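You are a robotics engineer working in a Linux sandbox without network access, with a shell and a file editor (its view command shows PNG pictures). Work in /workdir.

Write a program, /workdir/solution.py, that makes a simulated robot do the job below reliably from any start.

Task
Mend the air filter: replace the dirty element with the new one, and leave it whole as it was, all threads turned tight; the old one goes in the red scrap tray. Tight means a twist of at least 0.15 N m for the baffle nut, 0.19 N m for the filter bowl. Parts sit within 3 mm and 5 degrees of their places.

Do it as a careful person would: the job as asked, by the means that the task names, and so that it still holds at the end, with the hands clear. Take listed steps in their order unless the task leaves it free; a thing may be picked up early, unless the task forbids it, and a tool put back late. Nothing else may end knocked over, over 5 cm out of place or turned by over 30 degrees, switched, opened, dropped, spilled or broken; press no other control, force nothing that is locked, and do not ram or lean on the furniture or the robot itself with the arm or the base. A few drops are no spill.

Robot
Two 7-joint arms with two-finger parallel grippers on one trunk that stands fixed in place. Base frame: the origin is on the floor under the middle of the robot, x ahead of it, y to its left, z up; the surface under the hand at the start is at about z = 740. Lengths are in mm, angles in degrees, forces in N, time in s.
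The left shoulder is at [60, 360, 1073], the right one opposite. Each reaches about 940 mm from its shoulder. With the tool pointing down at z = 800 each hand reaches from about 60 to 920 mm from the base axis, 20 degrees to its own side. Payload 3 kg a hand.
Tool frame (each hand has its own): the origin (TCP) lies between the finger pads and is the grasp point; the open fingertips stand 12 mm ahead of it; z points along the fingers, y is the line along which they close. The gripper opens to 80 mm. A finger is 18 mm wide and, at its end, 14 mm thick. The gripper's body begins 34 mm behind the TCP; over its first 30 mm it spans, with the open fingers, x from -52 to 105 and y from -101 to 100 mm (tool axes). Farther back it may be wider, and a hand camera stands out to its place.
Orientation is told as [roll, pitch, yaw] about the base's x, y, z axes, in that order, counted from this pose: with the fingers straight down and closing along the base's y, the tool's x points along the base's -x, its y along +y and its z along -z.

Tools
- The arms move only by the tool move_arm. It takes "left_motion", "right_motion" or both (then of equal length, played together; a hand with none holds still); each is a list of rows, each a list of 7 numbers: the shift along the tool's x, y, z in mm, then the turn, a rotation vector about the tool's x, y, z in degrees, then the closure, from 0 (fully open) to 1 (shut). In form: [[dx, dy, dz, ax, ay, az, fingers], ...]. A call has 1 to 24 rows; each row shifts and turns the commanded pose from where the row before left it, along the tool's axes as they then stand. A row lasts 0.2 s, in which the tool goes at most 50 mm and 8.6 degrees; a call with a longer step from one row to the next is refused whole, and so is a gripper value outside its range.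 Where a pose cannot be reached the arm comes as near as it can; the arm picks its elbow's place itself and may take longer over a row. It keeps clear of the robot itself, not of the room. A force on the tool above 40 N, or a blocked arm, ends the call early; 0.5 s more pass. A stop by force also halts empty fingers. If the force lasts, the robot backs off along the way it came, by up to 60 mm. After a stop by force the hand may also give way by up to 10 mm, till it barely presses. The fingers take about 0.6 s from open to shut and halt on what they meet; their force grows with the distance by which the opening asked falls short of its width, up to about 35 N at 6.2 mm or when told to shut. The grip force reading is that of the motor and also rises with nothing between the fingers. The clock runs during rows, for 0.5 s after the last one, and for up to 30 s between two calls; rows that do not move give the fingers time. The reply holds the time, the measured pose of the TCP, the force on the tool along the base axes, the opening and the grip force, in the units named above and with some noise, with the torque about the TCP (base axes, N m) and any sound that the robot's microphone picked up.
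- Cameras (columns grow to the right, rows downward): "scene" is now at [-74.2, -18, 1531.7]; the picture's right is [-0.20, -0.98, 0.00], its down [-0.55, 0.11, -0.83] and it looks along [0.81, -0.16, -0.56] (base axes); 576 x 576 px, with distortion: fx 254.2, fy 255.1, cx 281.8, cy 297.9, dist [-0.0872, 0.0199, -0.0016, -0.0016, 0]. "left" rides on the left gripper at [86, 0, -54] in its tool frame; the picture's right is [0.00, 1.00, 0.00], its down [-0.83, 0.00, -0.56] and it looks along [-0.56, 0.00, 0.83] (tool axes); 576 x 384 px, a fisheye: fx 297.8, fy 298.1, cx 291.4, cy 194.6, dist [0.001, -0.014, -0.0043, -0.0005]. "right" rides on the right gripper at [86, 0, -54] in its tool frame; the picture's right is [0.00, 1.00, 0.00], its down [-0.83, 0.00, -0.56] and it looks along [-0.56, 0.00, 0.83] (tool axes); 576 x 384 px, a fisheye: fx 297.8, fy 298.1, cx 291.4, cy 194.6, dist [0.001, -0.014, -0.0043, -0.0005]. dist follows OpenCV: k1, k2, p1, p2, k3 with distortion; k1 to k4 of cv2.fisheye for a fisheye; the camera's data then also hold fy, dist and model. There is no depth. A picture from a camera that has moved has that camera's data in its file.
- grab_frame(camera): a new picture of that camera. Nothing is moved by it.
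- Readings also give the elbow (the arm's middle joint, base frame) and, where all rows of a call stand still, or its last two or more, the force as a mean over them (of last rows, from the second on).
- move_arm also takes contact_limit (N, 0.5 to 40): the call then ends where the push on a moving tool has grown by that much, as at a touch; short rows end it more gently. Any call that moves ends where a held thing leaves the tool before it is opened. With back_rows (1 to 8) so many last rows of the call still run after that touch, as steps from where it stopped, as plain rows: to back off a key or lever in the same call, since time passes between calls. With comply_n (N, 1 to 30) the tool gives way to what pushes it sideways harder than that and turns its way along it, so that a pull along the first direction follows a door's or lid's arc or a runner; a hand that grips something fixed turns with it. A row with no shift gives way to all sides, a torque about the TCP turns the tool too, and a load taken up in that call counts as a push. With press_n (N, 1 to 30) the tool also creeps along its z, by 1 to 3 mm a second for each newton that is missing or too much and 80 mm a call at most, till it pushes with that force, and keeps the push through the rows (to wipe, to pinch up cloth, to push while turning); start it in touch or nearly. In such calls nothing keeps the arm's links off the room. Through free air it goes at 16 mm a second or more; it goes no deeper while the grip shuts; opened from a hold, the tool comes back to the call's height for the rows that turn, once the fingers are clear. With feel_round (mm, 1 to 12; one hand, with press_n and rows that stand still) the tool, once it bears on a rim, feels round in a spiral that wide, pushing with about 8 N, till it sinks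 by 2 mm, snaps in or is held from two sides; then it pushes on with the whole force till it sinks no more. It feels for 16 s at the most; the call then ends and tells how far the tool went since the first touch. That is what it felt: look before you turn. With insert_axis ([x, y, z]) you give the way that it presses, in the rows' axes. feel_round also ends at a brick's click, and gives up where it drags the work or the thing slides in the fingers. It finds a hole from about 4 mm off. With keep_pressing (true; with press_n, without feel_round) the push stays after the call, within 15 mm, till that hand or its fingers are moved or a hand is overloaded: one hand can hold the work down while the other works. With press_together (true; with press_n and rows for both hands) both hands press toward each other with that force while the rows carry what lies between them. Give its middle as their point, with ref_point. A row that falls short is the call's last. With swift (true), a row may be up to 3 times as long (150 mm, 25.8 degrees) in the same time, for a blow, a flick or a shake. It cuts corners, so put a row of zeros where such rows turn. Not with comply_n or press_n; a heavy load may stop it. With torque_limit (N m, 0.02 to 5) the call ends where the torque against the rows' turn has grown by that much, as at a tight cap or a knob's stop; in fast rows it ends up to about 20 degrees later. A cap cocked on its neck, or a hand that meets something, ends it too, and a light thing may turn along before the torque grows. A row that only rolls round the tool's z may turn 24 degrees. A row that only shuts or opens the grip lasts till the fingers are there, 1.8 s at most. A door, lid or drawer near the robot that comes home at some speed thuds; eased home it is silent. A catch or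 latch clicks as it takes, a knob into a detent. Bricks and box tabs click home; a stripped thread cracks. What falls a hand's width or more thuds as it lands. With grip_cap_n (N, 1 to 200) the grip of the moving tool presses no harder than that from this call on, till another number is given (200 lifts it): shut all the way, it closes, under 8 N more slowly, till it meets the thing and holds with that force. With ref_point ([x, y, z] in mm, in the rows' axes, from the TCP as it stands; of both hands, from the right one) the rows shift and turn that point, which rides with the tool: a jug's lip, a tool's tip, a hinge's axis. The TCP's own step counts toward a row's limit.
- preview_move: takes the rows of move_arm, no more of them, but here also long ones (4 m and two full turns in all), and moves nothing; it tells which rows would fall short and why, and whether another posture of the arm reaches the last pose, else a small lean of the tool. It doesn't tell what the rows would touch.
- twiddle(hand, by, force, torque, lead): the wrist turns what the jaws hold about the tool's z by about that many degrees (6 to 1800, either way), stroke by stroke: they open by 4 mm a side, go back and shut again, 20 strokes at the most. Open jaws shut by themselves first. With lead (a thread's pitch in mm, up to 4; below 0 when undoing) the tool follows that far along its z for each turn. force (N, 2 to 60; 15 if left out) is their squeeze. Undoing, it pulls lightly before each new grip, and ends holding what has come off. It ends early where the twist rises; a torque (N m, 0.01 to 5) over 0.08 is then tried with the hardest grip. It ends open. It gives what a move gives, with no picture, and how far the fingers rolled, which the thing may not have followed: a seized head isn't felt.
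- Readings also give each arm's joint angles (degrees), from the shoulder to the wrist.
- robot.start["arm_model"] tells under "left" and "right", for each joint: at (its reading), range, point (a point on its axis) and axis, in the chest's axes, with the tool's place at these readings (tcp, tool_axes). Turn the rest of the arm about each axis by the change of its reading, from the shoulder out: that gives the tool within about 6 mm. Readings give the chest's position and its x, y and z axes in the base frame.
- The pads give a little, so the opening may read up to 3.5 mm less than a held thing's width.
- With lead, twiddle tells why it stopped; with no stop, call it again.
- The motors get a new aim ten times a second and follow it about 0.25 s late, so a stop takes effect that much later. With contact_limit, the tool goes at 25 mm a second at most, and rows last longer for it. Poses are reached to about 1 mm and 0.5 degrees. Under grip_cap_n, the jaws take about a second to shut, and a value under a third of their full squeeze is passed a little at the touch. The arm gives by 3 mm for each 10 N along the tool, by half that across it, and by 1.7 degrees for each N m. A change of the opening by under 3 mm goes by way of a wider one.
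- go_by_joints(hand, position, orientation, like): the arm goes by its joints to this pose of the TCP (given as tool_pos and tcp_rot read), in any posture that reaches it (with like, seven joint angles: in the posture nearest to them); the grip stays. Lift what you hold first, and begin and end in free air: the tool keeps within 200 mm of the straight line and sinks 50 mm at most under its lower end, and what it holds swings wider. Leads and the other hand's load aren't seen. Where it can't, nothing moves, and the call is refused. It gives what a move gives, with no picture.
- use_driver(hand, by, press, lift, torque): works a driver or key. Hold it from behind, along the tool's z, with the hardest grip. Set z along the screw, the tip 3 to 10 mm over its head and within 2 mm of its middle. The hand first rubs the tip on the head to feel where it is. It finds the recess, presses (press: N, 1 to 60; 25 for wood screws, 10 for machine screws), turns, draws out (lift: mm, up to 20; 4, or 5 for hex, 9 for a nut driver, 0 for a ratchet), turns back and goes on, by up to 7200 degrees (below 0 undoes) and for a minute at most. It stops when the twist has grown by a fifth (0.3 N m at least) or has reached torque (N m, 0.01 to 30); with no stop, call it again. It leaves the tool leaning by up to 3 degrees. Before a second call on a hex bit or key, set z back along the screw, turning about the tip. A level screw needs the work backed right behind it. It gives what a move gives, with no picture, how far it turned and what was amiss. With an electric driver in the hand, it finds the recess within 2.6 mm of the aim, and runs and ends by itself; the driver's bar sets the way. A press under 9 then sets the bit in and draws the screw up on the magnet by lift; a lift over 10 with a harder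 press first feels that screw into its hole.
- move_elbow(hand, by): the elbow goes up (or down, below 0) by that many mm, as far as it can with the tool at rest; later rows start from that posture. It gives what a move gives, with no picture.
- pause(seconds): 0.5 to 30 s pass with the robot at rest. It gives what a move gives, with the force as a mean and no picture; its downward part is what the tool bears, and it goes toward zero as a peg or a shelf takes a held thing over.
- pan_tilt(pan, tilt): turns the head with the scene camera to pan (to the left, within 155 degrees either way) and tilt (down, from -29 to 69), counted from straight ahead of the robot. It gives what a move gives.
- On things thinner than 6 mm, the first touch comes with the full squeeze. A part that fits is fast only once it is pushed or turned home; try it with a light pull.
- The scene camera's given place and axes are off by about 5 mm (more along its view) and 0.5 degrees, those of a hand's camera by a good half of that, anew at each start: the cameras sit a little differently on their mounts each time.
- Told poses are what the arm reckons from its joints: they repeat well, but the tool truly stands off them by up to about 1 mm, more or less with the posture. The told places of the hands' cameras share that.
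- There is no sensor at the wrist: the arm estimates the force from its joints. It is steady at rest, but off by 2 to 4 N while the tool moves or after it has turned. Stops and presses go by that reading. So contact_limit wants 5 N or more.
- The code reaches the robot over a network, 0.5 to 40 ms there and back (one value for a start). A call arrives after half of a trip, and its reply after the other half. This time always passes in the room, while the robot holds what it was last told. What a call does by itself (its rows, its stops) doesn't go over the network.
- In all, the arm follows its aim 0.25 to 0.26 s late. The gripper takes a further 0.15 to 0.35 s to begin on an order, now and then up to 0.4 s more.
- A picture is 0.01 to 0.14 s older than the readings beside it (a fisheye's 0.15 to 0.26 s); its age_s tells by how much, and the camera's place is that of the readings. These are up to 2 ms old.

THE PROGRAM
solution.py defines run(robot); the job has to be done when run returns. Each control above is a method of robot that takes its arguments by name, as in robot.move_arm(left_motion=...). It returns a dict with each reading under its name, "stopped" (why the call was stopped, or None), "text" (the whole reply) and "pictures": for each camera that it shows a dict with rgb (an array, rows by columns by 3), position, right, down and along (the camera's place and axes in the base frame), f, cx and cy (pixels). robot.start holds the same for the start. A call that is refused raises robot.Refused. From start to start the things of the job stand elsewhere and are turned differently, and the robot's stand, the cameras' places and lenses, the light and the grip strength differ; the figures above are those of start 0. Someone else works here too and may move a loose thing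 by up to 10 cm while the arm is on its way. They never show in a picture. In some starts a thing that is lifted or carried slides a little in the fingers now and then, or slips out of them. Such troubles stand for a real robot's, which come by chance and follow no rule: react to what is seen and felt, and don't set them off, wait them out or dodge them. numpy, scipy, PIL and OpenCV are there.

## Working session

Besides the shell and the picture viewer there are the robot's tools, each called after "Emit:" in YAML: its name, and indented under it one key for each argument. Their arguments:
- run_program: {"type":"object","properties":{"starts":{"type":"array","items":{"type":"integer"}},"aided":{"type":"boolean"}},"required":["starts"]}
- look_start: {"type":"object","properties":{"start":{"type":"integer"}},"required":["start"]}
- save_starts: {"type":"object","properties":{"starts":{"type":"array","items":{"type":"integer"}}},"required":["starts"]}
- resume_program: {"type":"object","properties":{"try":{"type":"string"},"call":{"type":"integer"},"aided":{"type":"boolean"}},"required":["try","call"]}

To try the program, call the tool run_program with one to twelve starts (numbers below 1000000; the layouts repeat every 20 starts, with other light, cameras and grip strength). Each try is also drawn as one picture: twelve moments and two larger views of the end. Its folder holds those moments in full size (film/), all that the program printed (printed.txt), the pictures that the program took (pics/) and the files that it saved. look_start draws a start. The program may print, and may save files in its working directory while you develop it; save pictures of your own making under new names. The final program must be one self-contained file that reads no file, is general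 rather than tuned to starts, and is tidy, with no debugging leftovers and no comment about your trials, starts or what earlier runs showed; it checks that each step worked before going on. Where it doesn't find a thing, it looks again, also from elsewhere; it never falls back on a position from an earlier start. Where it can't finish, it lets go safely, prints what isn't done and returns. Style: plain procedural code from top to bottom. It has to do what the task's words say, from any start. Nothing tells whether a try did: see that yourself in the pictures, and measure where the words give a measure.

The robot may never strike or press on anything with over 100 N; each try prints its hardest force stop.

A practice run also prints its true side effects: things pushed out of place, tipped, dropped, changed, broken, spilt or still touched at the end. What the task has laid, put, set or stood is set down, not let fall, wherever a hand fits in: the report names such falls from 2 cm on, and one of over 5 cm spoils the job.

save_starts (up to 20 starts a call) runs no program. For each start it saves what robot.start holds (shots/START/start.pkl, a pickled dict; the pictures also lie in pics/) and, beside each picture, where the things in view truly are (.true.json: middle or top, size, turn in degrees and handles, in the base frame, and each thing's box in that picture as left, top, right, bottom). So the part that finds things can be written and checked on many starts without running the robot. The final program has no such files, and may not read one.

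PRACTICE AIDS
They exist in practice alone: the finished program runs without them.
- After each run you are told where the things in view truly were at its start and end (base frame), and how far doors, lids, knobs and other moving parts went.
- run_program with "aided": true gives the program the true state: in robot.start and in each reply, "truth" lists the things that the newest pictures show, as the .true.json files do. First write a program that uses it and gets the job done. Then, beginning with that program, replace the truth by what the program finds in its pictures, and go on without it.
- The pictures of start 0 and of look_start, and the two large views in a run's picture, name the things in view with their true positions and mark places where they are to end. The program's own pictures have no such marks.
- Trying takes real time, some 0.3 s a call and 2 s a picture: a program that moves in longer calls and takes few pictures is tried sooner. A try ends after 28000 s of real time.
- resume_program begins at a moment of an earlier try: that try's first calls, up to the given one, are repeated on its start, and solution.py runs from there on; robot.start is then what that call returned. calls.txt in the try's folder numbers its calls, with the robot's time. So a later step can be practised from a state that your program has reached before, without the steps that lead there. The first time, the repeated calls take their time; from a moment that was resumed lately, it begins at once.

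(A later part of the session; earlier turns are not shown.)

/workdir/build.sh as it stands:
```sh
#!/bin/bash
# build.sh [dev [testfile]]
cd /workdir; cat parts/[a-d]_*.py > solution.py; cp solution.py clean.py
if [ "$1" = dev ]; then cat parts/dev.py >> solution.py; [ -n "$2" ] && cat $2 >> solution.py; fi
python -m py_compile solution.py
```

```bash
cd /workdir && cat parts/b_vision.py; cat parts/dev.py; cat parts/test.py; cat mkresume.py; cat ev.py; cat lg.sh; cat ed.py
```

```text
# ---------------------------------------------------------------- pictures

def spin(yaw):
    """The matrix of a turn in the plane."""
    c, s = np.cos(np.radians(yaw)), np.sin(np.radians(yaw))
    return np.array([[c, -s], [s, c]])


def gap(a, b):
    """The level distance between two points."""
    return float(np.hypot(a[0] - b[0], a[1] - b[1]))


def at_height(xy, z):
    return np.concatenate([xy, np.full(xy.shape[:-1] + (1,), float(z))], -1)


def upright(xy, z):
    return np.r_[xy[:2], z, 0, 0]


def grid(x0, x1, y0, y1, step):
    return np.stack(np.mgrid[x0:x1:step, y0:y1:step], -1).astype(float)


def camera_axes(pic):
    return np.array([pic["right"], pic["down"], pic["along"]])


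def project(pic, points):
    """The pixels at which points of the base frame show."""
    x, y, z = np.moveaxis((points - pic["position"]) @ camera_axes(pic).T, -1, 0)
    k = pic["dist"]
    if pic["model"] == "fisheye":
        r = np.hypot(x, y) + 1e-9
        t = np.minimum(np.arctan2(r, z), 1.4)
        scale = t * np.polyval([*k[::-1], 1], t * t) / r
    else:
        z = np.maximum(z, 1.0)
        scale = np.polyval([k[4], k[1], k[0], 1], np.minimum((x * x + y * y) / z ** 2, 4)) / z
    return np.stack([pic["f"] * x * scale + pic["cx"], pic["fy"] * y * scale + pic["cy"]], -1)


def on_level(pic, pixels, z):
    """Where a hand camera's lines of sight through these pixels come down to the height z."""
    xy = (pixels - [pic["cx"], pic["cy"]]) / [pic["f"], pic["fy"]]
    t = r = np.linalg.norm(xy, axis=-1, keepdims=True) + 1e-9
    for _ in range(8):
        t = r / np.polyval([*pic["dist"][::-1], 1], t * t)
    rays = np.concatenate([xy / r * np.sin(t), np.cos(t)], -1) @ camera_axes(pic)
    return pic["position"] + rays * ((z - pic["position"][2]) / np.minimum(rays[..., 2], -0.01))[..., None]


def remount(pic, mount):
    """The picture with its camera shifted (mount[:3]) and turned (mount[3:]) in its own axes."""
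    axes = camera_axes(pic)
    right, down, along = Rotation.from_rotvec(mount[3:], degrees=True).as_matrix() @ axes
    return dict(pic, position=pic["position"] + mount[:3] @ axes, right=right, down=down, along=along)


def tones_at(pic, points):
    """The picture's tones at a table of points; NaN where they are out of view."""
    pixels = project(pic, points).astype(np.float32)
    return cv2.remap(pic["tone"], pixels[..., 0], pixels[..., 1], cv2.INTER_LINEAR, borderValue=(np.nan,) * 3)


def develop(pic):
    """Add the tone: the log of each pixel's colour over the bench's, which is free of light and colour cast."""
    light = np.log(cv2.GaussianBlur(pic["rgb"].astype(np.float32), (0, 0), 0.6) + 4)
    pic = dict(pic, position=np.array(pic["position"], float), tone=light)
    seen = tones_at(pic, at_height(grid(300, 800, -500, 500, 10), BENCH)).reshape(-1, 3)
    seen = seen[np.isfinite(seen[:, 0])]
    seen = seen[np.argsort(seen.sum(1))]
    return dict(pic, tone=light - np.median(seen[int(0.45 * len(seen)):int(0.85 * len(seen))], 0))


def is_green(tone, least):
    r, g, b = np.moveaxis(tone, -1, 0)
    return (g < -0.3) & (g - r > least) & (np.abs(b - g) < 0.15)


def spot_plate(pics):
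    """The rough x, y and yaw of the filter's green plate, or None."""
    points = at_height(grid(300, 950, -450, 450, 4), PLATE_TOP)
    views = [tones_at(pic, points) for pic in pics]
    count = np.maximum(sum(view[..., 1] > -2.5 for view in views), 1)
    green = sum(is_green(view, 0.1) for view in views) / count
    light = sum(view.min(-1) > -0.3 for view in views) / count
    best, plate = 0.25, None
    for yaw in range(-90, 90, 10):
        outside = (np.abs(grid(-120, 121, -120, 121, 4) @ spin(yaw)) - PLATE_HALF).max(-1)
        border, around = (outside > -20) & (outside < 0), (outside > 2) & (outside < 22)
        score = cv2.filter2D(green, -1, border / border.sum()) * cv2.filter2D(light, -1, around / around.sum())
        if score.max() > best:
            best, plate = score.max(), np.array([*points.reshape(-1, 3)[score.argmax(), :2], yaw])
    return plate


def plate_edges(pic, plate, within):
    """Points of the plate's outline near where it is expected: rows of column, row, height, axis, sign."""
    edges = []
    across = np.arange(-within - 4, within + 4.01, 0.25)
    for axis, sign in ((0, -1), (0, 1), (1, -1), (1, 1)):
        outward, along = spin(plate[2])[:, axis] * sign, spin(plate[2])[:, 1 - axis]
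        z = PLATE_UNDERSIDE if (pic["position"][:2] - plate[:2]) @ outward > PLATE_HALF[axis] else PLATE_TOP
        steps = np.arange(8 - PLATE_HALF[1 - axis], PLATE_HALF[1 - axis] - 7, 4)
        lines = at_height(plate[:2] + steps[:, None, None] * along + (PLATE_HALF[axis] + across)[:, None] * outward, z)
        for line, tone in zip(lines, tones_at(pic, lines)):
            if np.isfinite(tone).all():
                grey = tone.mean(1)
                i = 16 + ndimage.gaussian_filter1d(np.exp(grey), 3, order=1)[16:-16].argmax()
                if is_green(tone[i - 16:i - 8].mean(0), 0.05) and grey[i + 12] > max(-0.6, grey[i - 12] + 0.2):
                    edges.append([*project(pic, line[i]), z, axis, sign])
    return np.array(edges).reshape(-1, 5)


def edge_misses(guess, pics, edges, play):
    """How far the edge points lie off the guessed plate (guess[:3]), seen with the guessed mount (guess[3:])."""
    misses = [guess[3:] / play]
    for pic, points in zip(pics, edges):
        seen = on_level(remount(pic, guess[3:]), points[:, :2], points[:, 2])
        local = (seen[:, :2] - guess[:2]) @ spin(guess[2])
        axis = points[:, 3].astype(int)
        misses.append(local[np.arange(len(axis)), axis] * points[:, 4] - PLATE_HALF[axis])
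    return np.concatenate(misses)


def fit_plate(pics, plate):
    """The plate's exact x, y and yaw, followed by the camera's mount error (from several views), or None."""
    guess = np.r_[plate, np.zeros(6)]
    play = np.array([4, 4, 5, 0.4, 0.4, 0.4]) * (1 if len(pics) > 1 else 0.001)
    for within in (14, 4):
        edges = [plate_edges(remount(pic, guess[3:]), guess[:3], within) for pic in pics]
        fit = least_squares(edge_misses, guess, args=(pics, edges, play), loss="soft_l1", f_scale=0.5)
        guess = fit.x
    axes = np.concatenate(edges)[np.abs(fit.fun[6:]) < 1, 3]
    return guess if min(np.sum(axes == 0), np.sum(axes == 1)) >= 15 * len(pics) else None


def likeness(tone, name, tilt=0):
    """Over 1 where a tone has the thing's telling colour; upright, the new element is told by its dark bore."""
    r, g, b = np.moveaxis(tone, -1, 0)
    if name == BOWL:
        return np.minimum((b - r) / 0.28, (b - g) / 0.15)
    if name == NUT:
        return -g / 0.55
    if name == DIRTY:
        return (r - g) / 0.15 * (g - b > 0.5 * (r - g))
    if name == TRAY:
        return (r - g) / 0.3
    if tilt:
        white = np.clip(128 + 150 * cv2.GaussianBlur(b + 2 * (b - r), (0, 0), 1), 0, 255)
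        return (white - cv2.medianBlur(white.astype(np.uint8), 81)) / 13
    return (cv2.morphologyEx(g, cv2.MORPH_CLOSE, np.ones((31, 31))) - g) / 0.33


def shape_of(name, tilt):
    """Points round what tells the thing, as it rests with its top tipped so far toward the robot."""
    if name == TRAY:
        return np.concatenate([at_height(CORNERS * TRAY_HALF, z) for z in (0, TRAY_HEIGHT)])
    part = PARTS[name]
    if name == NEW and not tilt:
        return at_height(part.bore * WAYS, part.height)
    shape = np.concatenate([at_height(radius * WAYS, z - part.height / 2) for radius, z in part.rings])
    shape = Rotation.from_euler("y", -tilt, degrees=True).apply(shape)
    shape[:, 2] -= shape[:, 2].min()
    return shape[shape[:, 2] > 0.7 * part.width] if name == NEW else shape


def outline_misses(guess, pic, shape, level, extents):
    """How far a shape at the guessed x, y and yaw stands out of a blob all round, less the blur, in pixels."""
    points = np.c_[guess[:2] + shape[:, :2] @ spin(guess[2]).T, level + shape[:, 2]]
    misses = (project(pic, points) @ WAYS.T).max(0) - extents
    return misses - np.clip(np.median(misses), -0.5, 1.5)


def match_blobs(pic, mask, shape, level):
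    """The x, y, yaw and misfit of each blob of the mask that has the outline of this shape on this level."""
    matches = []
    size = np.ptp(shape, axis=0).max()
    for contour in cv2.findContours(mask.astype(np.uint8), cv2.RETR_LIST, cv2.CHAIN_APPROX_NONE)[0]:
        is_cut = np.any((contour == 0) | (contour + 1 == mask.shape[::-1]))
        if is_cut or cv2.contourArea(contour, oriented=True) > -5:
            continue
        middle = on_level(pic, contour[:, 0].mean(0), level + shape[:, 2].mean())
        allowed = 0.7 + 0.03 * size * pic["f"] / np.linalg.norm(middle - pic["position"])
        guess, data = np.r_[middle[:2], 0], (pic, shape, level, (contour[:, 0] @ WAYS.T).max(0))
        if gap(middle, pic["position"]) < 500 and abs(outline_misses(guess, *data).mean()) < 3 * allowed:
            guess[2] = min(range(0, 180, 5), key=lambda yaw: outline_misses(np.r_[guess[:2], yaw], *data).std())
            fit = least_squares(outline_misses, guess, args=data, loss="soft_l1", max_nfev=30)
            if np.percentile(np.abs(fit.fun), 80) < allowed:
                matches.append(np.r_[fit.x, fit.cost])
    return matches


def looks_right(pic, name, place):
    """Whether the rest of the part shows as well: the bowl's glass and dark drain, the new element's pale body."""
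    xy, (level, tilt, heading) = place[:2], place[2:]
    if name == BOWL and tilt:
        body, drain = (tones_at(pic, at_height(xy + spin(heading) @ [x, 0] + grid(-9, 10, -9, 10, 3), level + 23))
                       for x in (0, PARTS[BOWL].height / 2 - PARTS[BOWL].drain))
        glassy = (body[..., 1] > -0.5) & (body[..., 2] - body[..., 0] > 0.025)
        return glassy.mean() > 0.6 and drain.max(-1).min() < -0.55
    if name == NEW:
        face = tones_at(pic, at_height(xy + 9 * WAYS[None], level + (ELEMENT.width - 3 if tilt else ELEMENT.height)))
        ground = tones_at(pic, at_height(xy + np.array([35 * WAYS, 50 * WAYS]), level))
        plain = (ground.min(-1) > -0.5) & (np.ptp(ground, axis=-1) < 0.2)
        return face.min() > -0.6 and np.ptp(face[..., 1]) < (0.5 if tilt else 0.25) and plain.mean() > 0.5
    return True


def sightings(pic, name, level, tilts=(0,)):
    """The places on this level where the picture shows something like this thing, at one of these tilts."""
    matches, places = [], []
    for tilt in tilts:
        like, shape = likeness(pic["tone"], name, tilt), shape_of(name, tilt)
        matches += [(misfit, x, y, level, abs(tilt), yaw + 180 * (tilt < 0))
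                    for least in (1, 1.4, 1.9) for x, y, yaw, misfit in match_blobs(pic, like > least, shape, level)]
    for _, *place in sorted(matches):
        if all(gap(place, at) > 8 for at in places) and looks_right(pic, name, np.array(place)):
            places.append(np.array(place))
    return places


def can_stand(plate, place):
    """Whether a thing can stand there: not far aside or on the leaflet, and at the plate's height only on it."""
    ahead, aside = place[:2] - plate[:2]
    on_plate = np.all(np.abs((place[:2] - plate[:2]) @ spin(plate[2])) < PLATE_HALF)
    on_leaflet = ahead > LEAFLET_BEHIND - 30 and abs(aside) < LEAFLET_HALF
    return abs(place[1]) < SIDEWAYS and on_plate == (place[2] == PLATE_TOP) and not on_leaflet


def seen_in_both(first, second, name, plate, tilts):
    """The place at which two pictures from different points agree on the thing, or None."""
    best, place = 3, None
    for level, doubt in ((BENCH, 0), (TRAY_FLOOR, 0.6), (PLATE_TOP, 0.6)):
        firsts = [at for at in sightings(first, name, level, tilts) if can_stand(plate, at)] if doubt < best else []
        for at in sightings(second, name, level, tilts) if firsts else []:
            miss = doubt + min(gap(at, other) for other in firsts)
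            if miss < best:
                best, place = miss, at
    return place


def shows_in_tray(pic, name, tray):
    """Whether the picture shows the part in the tray that stands at this place, upright or not."""
    tone = tones_at(pic, at_height(tray[:2] + grid(-50, 51, -50, 51, 1), TRAY_FLOOR + 13))
    return np.sum(likeness(tone, name) > 1) > 0.5 * PARTS[name].width ** 2


def is_bare(pic, xy):
    """Whether the picture shows nothing but bench round this point."""
    tone = tones_at(pic, at_height(xy + grid(-45, 46, -45, 46, 3), BENCH))
    return bool(np.abs(tone).max() < 0.35 and np.ptp(tone.mean(-1)) < 0.25)




# ======== practice-only logging ========
import sys, pickle, traceback
np.set_printoptions(suppress=True)
_D = dict(n=0, watch=None, f=None, T={})
def _tru(r):
    t = r.get('truth') or []
    if isinstance(t, dict): t = t.get('things', t)
    return {x['name']: x for x in t if 'centre' in x}
def _log(*a):
    if _D['f'] is None: _D['f'] = open('log.txt', 'w')
    print(*a, file=_D['f'], flush=True)
class _Spy:
    def __init__(s, robot): s._r = robot; s.start = robot.start; s.Refused = robot.Refused
    def __getattr__(s, k):
        def call(**kw):
            names, job, name = [], None, None
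            f = sys._getframe(1)
            while f is not None and f.f_code.co_name not in ('run', '_test'):
                if f.f_code.co_name not in ('play', '<listcomp>', 'bring'): names.append(f.f_code.co_name)
                job = f.f_locals.get('job', job); name = f.f_locals.get('name', name); f = f.f_back
            if job is not None and (k == 'grab_frame' or 'set_fingers' in names or 'lift' in names or 'feel_down' in names):
                pickle.dump({a: b for a, b in vars(job).items() if a not in ('robot', 'now', 'views')}, open(f"job_{_D['n']:03d}.pkl", 'wb'))
            r = getattr(s._r, k)(**kw); _D['n'] += 1
            T = _tru(r)
            for n, x in T.items():
                o = _D['T'].get(n)
                if o and 'shirt' not in n and (n != name or job.opening > 0 and 'set_fingers' not in names) and np.linalg.norm(np.subtract(o['centre'], x['centre'])) > 3: _log('   MOVED', n, o['centre'], x['centre'])
            _D['T'].update(T)
            if k == 'grab_frame':
                pickle.dump({'pic': r['pictures'][kw['camera']], 'truth': T, 'cam': kw['camera'], 'mount': job and job.mounts.get(job.hand), 'name': name, 'tcp': job and reading(job, 'tool_pos')},
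                            open(f"snap_{_D['n']:03d}_{names[1] if len(names) > 1 else ''}_{(name or '')[:3]}.pkl", 'wb'))
                _log(_D['n'], 'pic', '<'.join(names), job and job.plate is not None and job.plate.round(1), job and job.places.get(name, np.zeros(0)).round(1))
            elif job is not None and k != 'pause':
                h = job.hand
                extra = [l[:_D.get('cut', 70)] for l in r['text'].split('\n') if not l.startswith(('left_', 'right_', 'chest', 'head', 'clock', 'truth', 'stops so')) and 'joints allow' not in l]
                x = T.get(name); hd = T.get('filter head')
                _log(_D['n'], r['clock'], h[0], '<'.join(names[:3]), r[h + '_tool_pos'], r[h + '_tcp_rot'], 'F', r[h + '_wrist_force'], 'Tz', r[h + '_wrist_torque'][2], 'w', r[h + '_grip_width'], 'j7', r[h + '_joint angles'][6],
                     x and (name[:3], *[int(a) for a in x['centre']], int(x['yaw']), x['tilt']) or '', hd and (*[int(a) for a in hd['centre'][:2]], int(hd['yaw'])) or '', extra or '')
            return r
        return call
_run = run
def run(robot):
    (globals().get('_test') or _run)(_Spy(robot))
def lay(job, name, at, yaw2):
    g, L = {BOWL: (62, 66), NEW: (33, 55), DIRTY: (33, 55), NUT: (15, 45)}[name]
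    job.opening = min(80, PARTS[name].width + 30)
    travel(job, at, 915, -155 * SIDE[job.hand]); glide(job, at, 915, lean=L); glide(job, at, 740 + g + 45, lean=L)
    glide(job, at, 740 + g, lean=L, step=4, contact_limit=7); set_fingers(job, 0)
    glide(job, at, 740 + g + 30, lean=L); glide(job, at, 740 + g + 30); roll_to(job, yaw2)
    glide(job, at, 740 + g + 25, lean=-20); glide(job, at, 750, lean=-20, step=4, contact_limit=7)
    set_fingers(job, PARTS[name].width + 26); glide(job, at, 850, lean=-20); glide(job, at, 915)
    job.fallen.add(name)
def _test(robot):
    job = SimpleNamespace(robot=robot, now=robot.start, hand="right", opening=80, plate=None,
                          places={}, screwed={BOWL, NUT}, fallen=set(), mounts={}, views=[], blocked=[])
    survey(job)
    use_hand(job, job.places[NEW]); calibrate(job)
    lay(job, NEW, job.places[NEW], (job.places[NEW][0] * 7) % 180 - 90)
    print(_D['T'][NEW])
    try:
        find(job, NEW); print(job.places[NEW])
        bring(job, NEW, put_on_bench)
    except RuntimeError as e: print(e)
# mkresume.py RUN CALL STEP [body-file]: harness that goes on from the job state saved at or before that call
import sys,glob,base64,subprocess
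run,call,step=sys.argv[1],int(sys.argv[2]),int(sys.argv[3])
f=min(glob.glob(f'runs/{run}*/job_*.pkl'),key=lambda f:abs(int(f[-7:-4])-call))
body=open(sys.argv[4]).read() if len(sys.argv)>4 else f'''
    for name, put in [(BOWL, put_on_bench), (NUT, put_on_bench), (DIRTY, put_in_tray), (NEW, put_in_filter), (NUT, put_in_filter), (BOWL, put_in_filter)][{step}:]:
        bring(job, name, put)
    stand_aside(job)
'''
open('parts/test.py','w').write(f'''def _test(robot):
    import base64
    job = SimpleNamespace(robot=robot, now=robot.start, views=[], **pickle.loads(base64.b64decode({base64.b64encode(open(f,'rb').read())})))
    job.fallen = getattr(job, 'fallen', set()); job.places = {{k: np.r_[v, 0, 0][:5] for k, v in job.places.items()}}
    job.views.append(develop(robot._r.grab_frame(camera='scene')['pictures']['scene']))
{body}''')
print(f); subprocess.run('./build.sh dev parts/test.py',shell=True)
# ev.py RUNPREFIX : the notable events of each run
import sys,glob,re
for d in sorted(glob.glob(f'runs/{sys.argv[1]}*')):
    L=open(d+'/log.txt').read().split('\n'); print('==',d); head=None; out=[]; n='0'; hand=''
    for l in L:
        w=l.split()
        if not w: continue
        if w[0]=='MOVED':
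            if not any(k in l for k in ('825.0]','851.0]','826.0]')): out.append(f"{n}:MOVED {w[1][:3]}{w[2][:2]} {re.sub(r'[.]0| ','',' '.join(w[3:]))}")
            continue
        n=w[0]
        if w[1]=='pic':
            if 'search' in w[2] and not (out and out[-1].endswith('search')): out.append(f'{n}:search')
            elif 'search' in w[2]: out[-1]=out[-1][:-6]+'+search'
            continue
        if w[2]!=hand and 'set_fingers' in l: hand=w[2]; out.append(f'{n}:HAND {hand}')
        m=re.search(r"\((\d+), (-?\d+), (-?\d+)\)",l); p=re.search(r"\('(...)', ([^)]*)\)",l); part=p and (p[1]+' '+p[2].replace(' ',''))
        if m:
            h=[int(a) for a in m.groups()]
            if head is None or max(abs(a-b) for a,b in zip(h,head))>2: out.append(f'{n}:head {h} {w[3][:18]}'); head=h
        if 'held thing' in l: out.append(f'{n}:SLIP {w[3][6:22]} {part}')
        elif 'heard' in l: out.append(f"{n}:{re.search('heard[a-z: ]*',l)[0]} {w[3][:22]} {part}")
        elif 'since the first' in l: out.append(f"{n}:feel {p and p[1]} {re.search(r'touch: (.[^]]*.)',l)[1]}")
        elif 'stopped' in l and not any(k in w[3] for k in ('set_down','seek_seat','start_thread')): out.append(f'{n}:STOP {w[3][:40]} {part}')
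        elif 'comes_free<start' in l and 'stopped' not in l: out.append(f'{n}:NOTHREAD {part}')
        if 'fall' in l or 'short' in l: out.append(f'{n}:SHORT {w[3][:30]}')
    print(' | '.join(out))
#!/bin/bash
# lg.sh RUN FROM TO [width]
awk -v a=$2 -v b=$3 '{ if ($1+0>0) n=$1; if (n>=a && n<=b) print }' runs/$1*/log.txt | sed -e 's/, /,/g; s/stopped in row/STOP/; s/ (\(left\|right\) hand)//; s/the force on the tool changed by as muc[h]*/touch/; s/glide<//; s/grip_in_filter/gif/; s/put_in_filter/pif/; s/grip_on_bench/gob/; s/hover_over_filter/hover/; s/look_from_above/lfa/; s/set_fingers/fing/' | cut -c1-${4:-190}
def sub(f,a,b):
    s=open(f).read(); assert s.count(a)==1,(f,a,s.count(a)); open(f,'w').write(s.replace(a,b))
def between(f,a,b,new):
    s=open(f).read(); i=s.index(a); j=s.index(b,i) if b else len(s); open(f,'w').write(s[:i]+new+s[j:])
H,V,M,J='parts/a_head.py','parts/b_vision.py','parts/c_motion.py','parts/d_job.py'
```

```bash
cd /workdir && cp parts/test.py parts/test_lay.py.txt && ./build.sh dev parts/test.py
```

```text
(no output)
```

Emit:
run_program:
  starts: [7,12,44]
  aided: true

```text
start 7: the program ran to its end; ended at 156 s after 116 calls; force stops 0; side effects: none; picture: runs/027_start7/film.png
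truly, at the start (base frame, mm): new element middle [406.0, 256.0, 758.0], turned -128.0 degrees; baffle nut middle [603.0, 60.0, 851.0], turned -90.0 degrees; filter bowl middle [603.0, 60.0, 839.0], turned -90.0 degrees; dirty element middle [603.0, 60.0, 825.0], turned -90.0 degrees; red scrap tray top [605.0, -195.0, 745.0], turned -105.0 degrees; white spares tray middle [621.0, 267.0, 747.0], turned -88.0 degrees; orange t-shirt middle [601.0, 591.0, 780.0], its own corners (two of the hem, then the upper outer ends) [[646.0, 532.0, 745.0], [598.0, 568.0, 745.0], [608.0, 690.0, 745.0], [685.0, 553.0, 745.0]], the middle of its top edge [595.0, 616.0, 801.0], 17% lying open; red scrap tray middle [605.0, -195.0, 752.0], turned -105.0 degrees; shirt basket middle [600.0, 595.0, 765.0], turned -90.0 degrees; filter head middle [603.0, 60.0, 795.0], turned -90.0 degrees; blue t-shirt middle [602.0, -469.0, 780.0], its own corners (two of the hem, then the upper outer ends) [[647.0, -528.0, 745.0], [598.0, -492.0, 745.0], [609.0, -370.0, 745.0], [685.0, -507.0, 745.0]], the middle of its top edge [595.0, -444.0, 801.0], 17% lying open; leaflet middle [811.0, 73.0, 873.0], turned -87.0 degrees; shirt basket middle [600.0, -465.0, 765.0], turned -90.0 degrees
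truly, at the end (base frame, mm): new element middle [463.0, 0.0, 758.0], turned -125.0 degrees; baffle nut middle [603.0, 60.0, 851.0], turned -90.0 degrees; filter bowl middle [603.0, 60.0, 839.0], turned -90.0 degrees; dirty element middle [603.0, 60.0, 825.0], turned -90.0 degrees; red scrap tray top [605.0, -195.0, 745.0], turned -105.0 degrees; filter head middle [603.0, 60.0, 795.0], turned -90.0 degrees; red scrap tray middle [605.0, -195.0, 752.0], turned -105.0 degrees; orange t-shirt middle [601.0, 591.0, 780.0], its own corners (two of the hem, then the upper outer ends) [[646.0, 532.0, 745.0], [598.0, 568.0, 745.0], [608.0, 690.0, 745.0], [685.0, 553.0, 745.0]], the middle of its top edge [595.0, 616.0, 801.0], 17% lying open; shirt basket middle [600.0, 595.0, 765.0], turned -90.0 degrees; white spares tray middle [621.0, 267.0, 747.0], turned -88.0 degrees; leaflet middle [811.0, 73.0, 873.0], turned -87.0 degrees
{'name': 'new element', 'centre': [416.0, 268.0, 753.0], 'size': [26.0, 26.0, 36.0], 'yaw': 133.0, 'tilt': 90, 'foot_top_z': [738.0, 768.0]}
[415.14312256 270.28610341 740.          90.          41.30707301]
Looking where the new element has got to.

start 12: the program ran to its end; ended at 141 s after 100 calls; force stops 0; side effects: none; picture: runs/027_start12/film.png
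truly, at the start (base frame, mm): new element middle [638.0, 194.0, 758.0], turned 109.0 degrees; baffle nut middle [753.0, 110.0, 851.0], turned -90.0 degrees; filter bowl middle [753.0, 110.0, 839.0], turned -90.0 degrees; dirty element middle [753.0, 110.0, 825.0], turned -90.0 degrees; red scrap tray top [708.0, -173.0, 745.0], turned -80.0 degrees; white spares tray middle [763.0, 381.0, 747.0], turned -121.0 degrees; filter head middle [753.0, 110.0, 795.0], turned -90.0 degrees; red scrap tray middle [708.0, -173.0, 752.0], turned -80.0 degrees; orange t-shirt middle [752.0, 641.0, 780.0], its own corners (two of the hem, then the upper outer ends) [[796.0, 582.0, 745.0], [748.0, 618.0, 745.0], [759.0, 740.0, 745.0], [835.0, 602.0, 745.0]], the middle of its top edge [745.0, 666.0, 801.0], 17% lying open; shirt basket middle [750.0, 645.0, 765.0], turned -90.0 degrees
truly, at the end (base frame, mm): new element middle [594.0, 110.0, 758.0], turned 105.0 degrees; baffle nut middle [753.0, 110.0, 851.0], turned -90.0 degrees; filter bowl middle [753.0, 110.0, 839.0], turned -90.0 degrees; dirty element middle [753.0, 110.0, 825.0], turned -90.0 degrees; red scrap tray top [708.0, -173.0, 745.0], turned -80.0 degrees; filter head middle [753.0, 110.0, 795.0], turned -90.0 degrees; red scrap tray middle [708.0, -173.0, 752.0], turned -80.0 degrees; white spares tray middle [763.0, 381.0, 747.0], turned -121.0 degrees; leaflet middle [962.0, 88.0, 873.0], turned -88.0 degrees; blue t-shirt middle [752.0, -419.0, 780.0], its own corners (two of the hem, then the upper outer ends) [[796.0, -478.0, 745.0], [748.0, -442.0, 745.0], [759.0, -320.0, 745.0], [835.0, -458.0, 745.0]], the middle of its top edge [745.0, -394.0, 801.0], 17% lying open; shirt basket middle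 [750.0, -415.0, 765.0], turned -90.0 degrees
{'name': 'new element', 'centre': [646.0, 204.0, 753.0], 'size': [26.0, 26.0, 36.0], 'yaw': -34.0, 'tilt': 90, 'foot_top_z': [738.0, 768.0]}
[642.67624208 205.52216772 745.          90.          59.50277329]
Looking where the new element has got to.

start 44: the program ran to its end; ended at 286 s after 208 calls; force stops 0; side effects: none; picture: runs/027_start44/film.png
truly, at the start (base frame, mm): new element middle [437.0, 86.0, 758.0], turned 17.0 degrees; baffle nut middle [603.0, -40.0, 851.0], turned -90.0 degrees; filter bowl middle [603.0, -40.0, 839.0], turned -90.0 degrees; dirty element middle [603.0, -40.0, 825.0], turned -90.0 degrees; red scrap tray top [606.0, -305.0, 745.0], turned -80.0 degrees; red scrap tray middle [606.0, -305.0, 752.0], turned -80.0 degrees; white spares tray middle [612.0, 242.0, 747.0], turned -101.0 degrees; leaflet middle [813.0, 12.0, 873.0], turned -87.0 degrees; blue t-shirt middle [602.0, -569.0, 780.0], its own corners (two of the hem, then the upper outer ends) [[647.0, -628.0, 745.0], [598.0, -592.0, 745.0], [609.0, -470.0, 745.0], [685.0, -607.0, 745.0]], the middle of its top edge [595.0, -544.0, 801.0], 17% lying open; filter head middle [603.0, -40.0, 795.0], turned -90.0 degrees; shirt basket middle [600.0, -565.0, 765.0], turned -90.0 degrees; orange t-shirt middle [602.0, 491.0, 780.0], its own corners (two of the hem, then the upper outer ends) [[646.0, 432.0, 745.0], [598.0, 468.0, 745.0], [608.0, 590.0, 745.0], [685.0, 453.0, 745.0]], the middle of its top edge [595.0, 516.0, 801.0], 17% lying open; folded blue t-shirt middle [853.0, -532.0, 771.0], turned -89.0 degrees; shirt basket middle [600.0, 495.0, 765.0], turned -90.0 degrees
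truly, at the end (base frame, mm): 
{'name': 'new element', 'centre': [438.0, 100.0, 753.0], 'size': [26.0, 26.0, 36.0], 'yaw': -6.0, 'tilt': 90, 'foot_top_z': [735.0, 771.0]}
[435.00200078 101.19256328 745.          90.          83.6383788 ]
Looking where the new element has got to.
Looking where the new element has got to.
Looking where the new element has got to.
Looking where the new element has got to.
```

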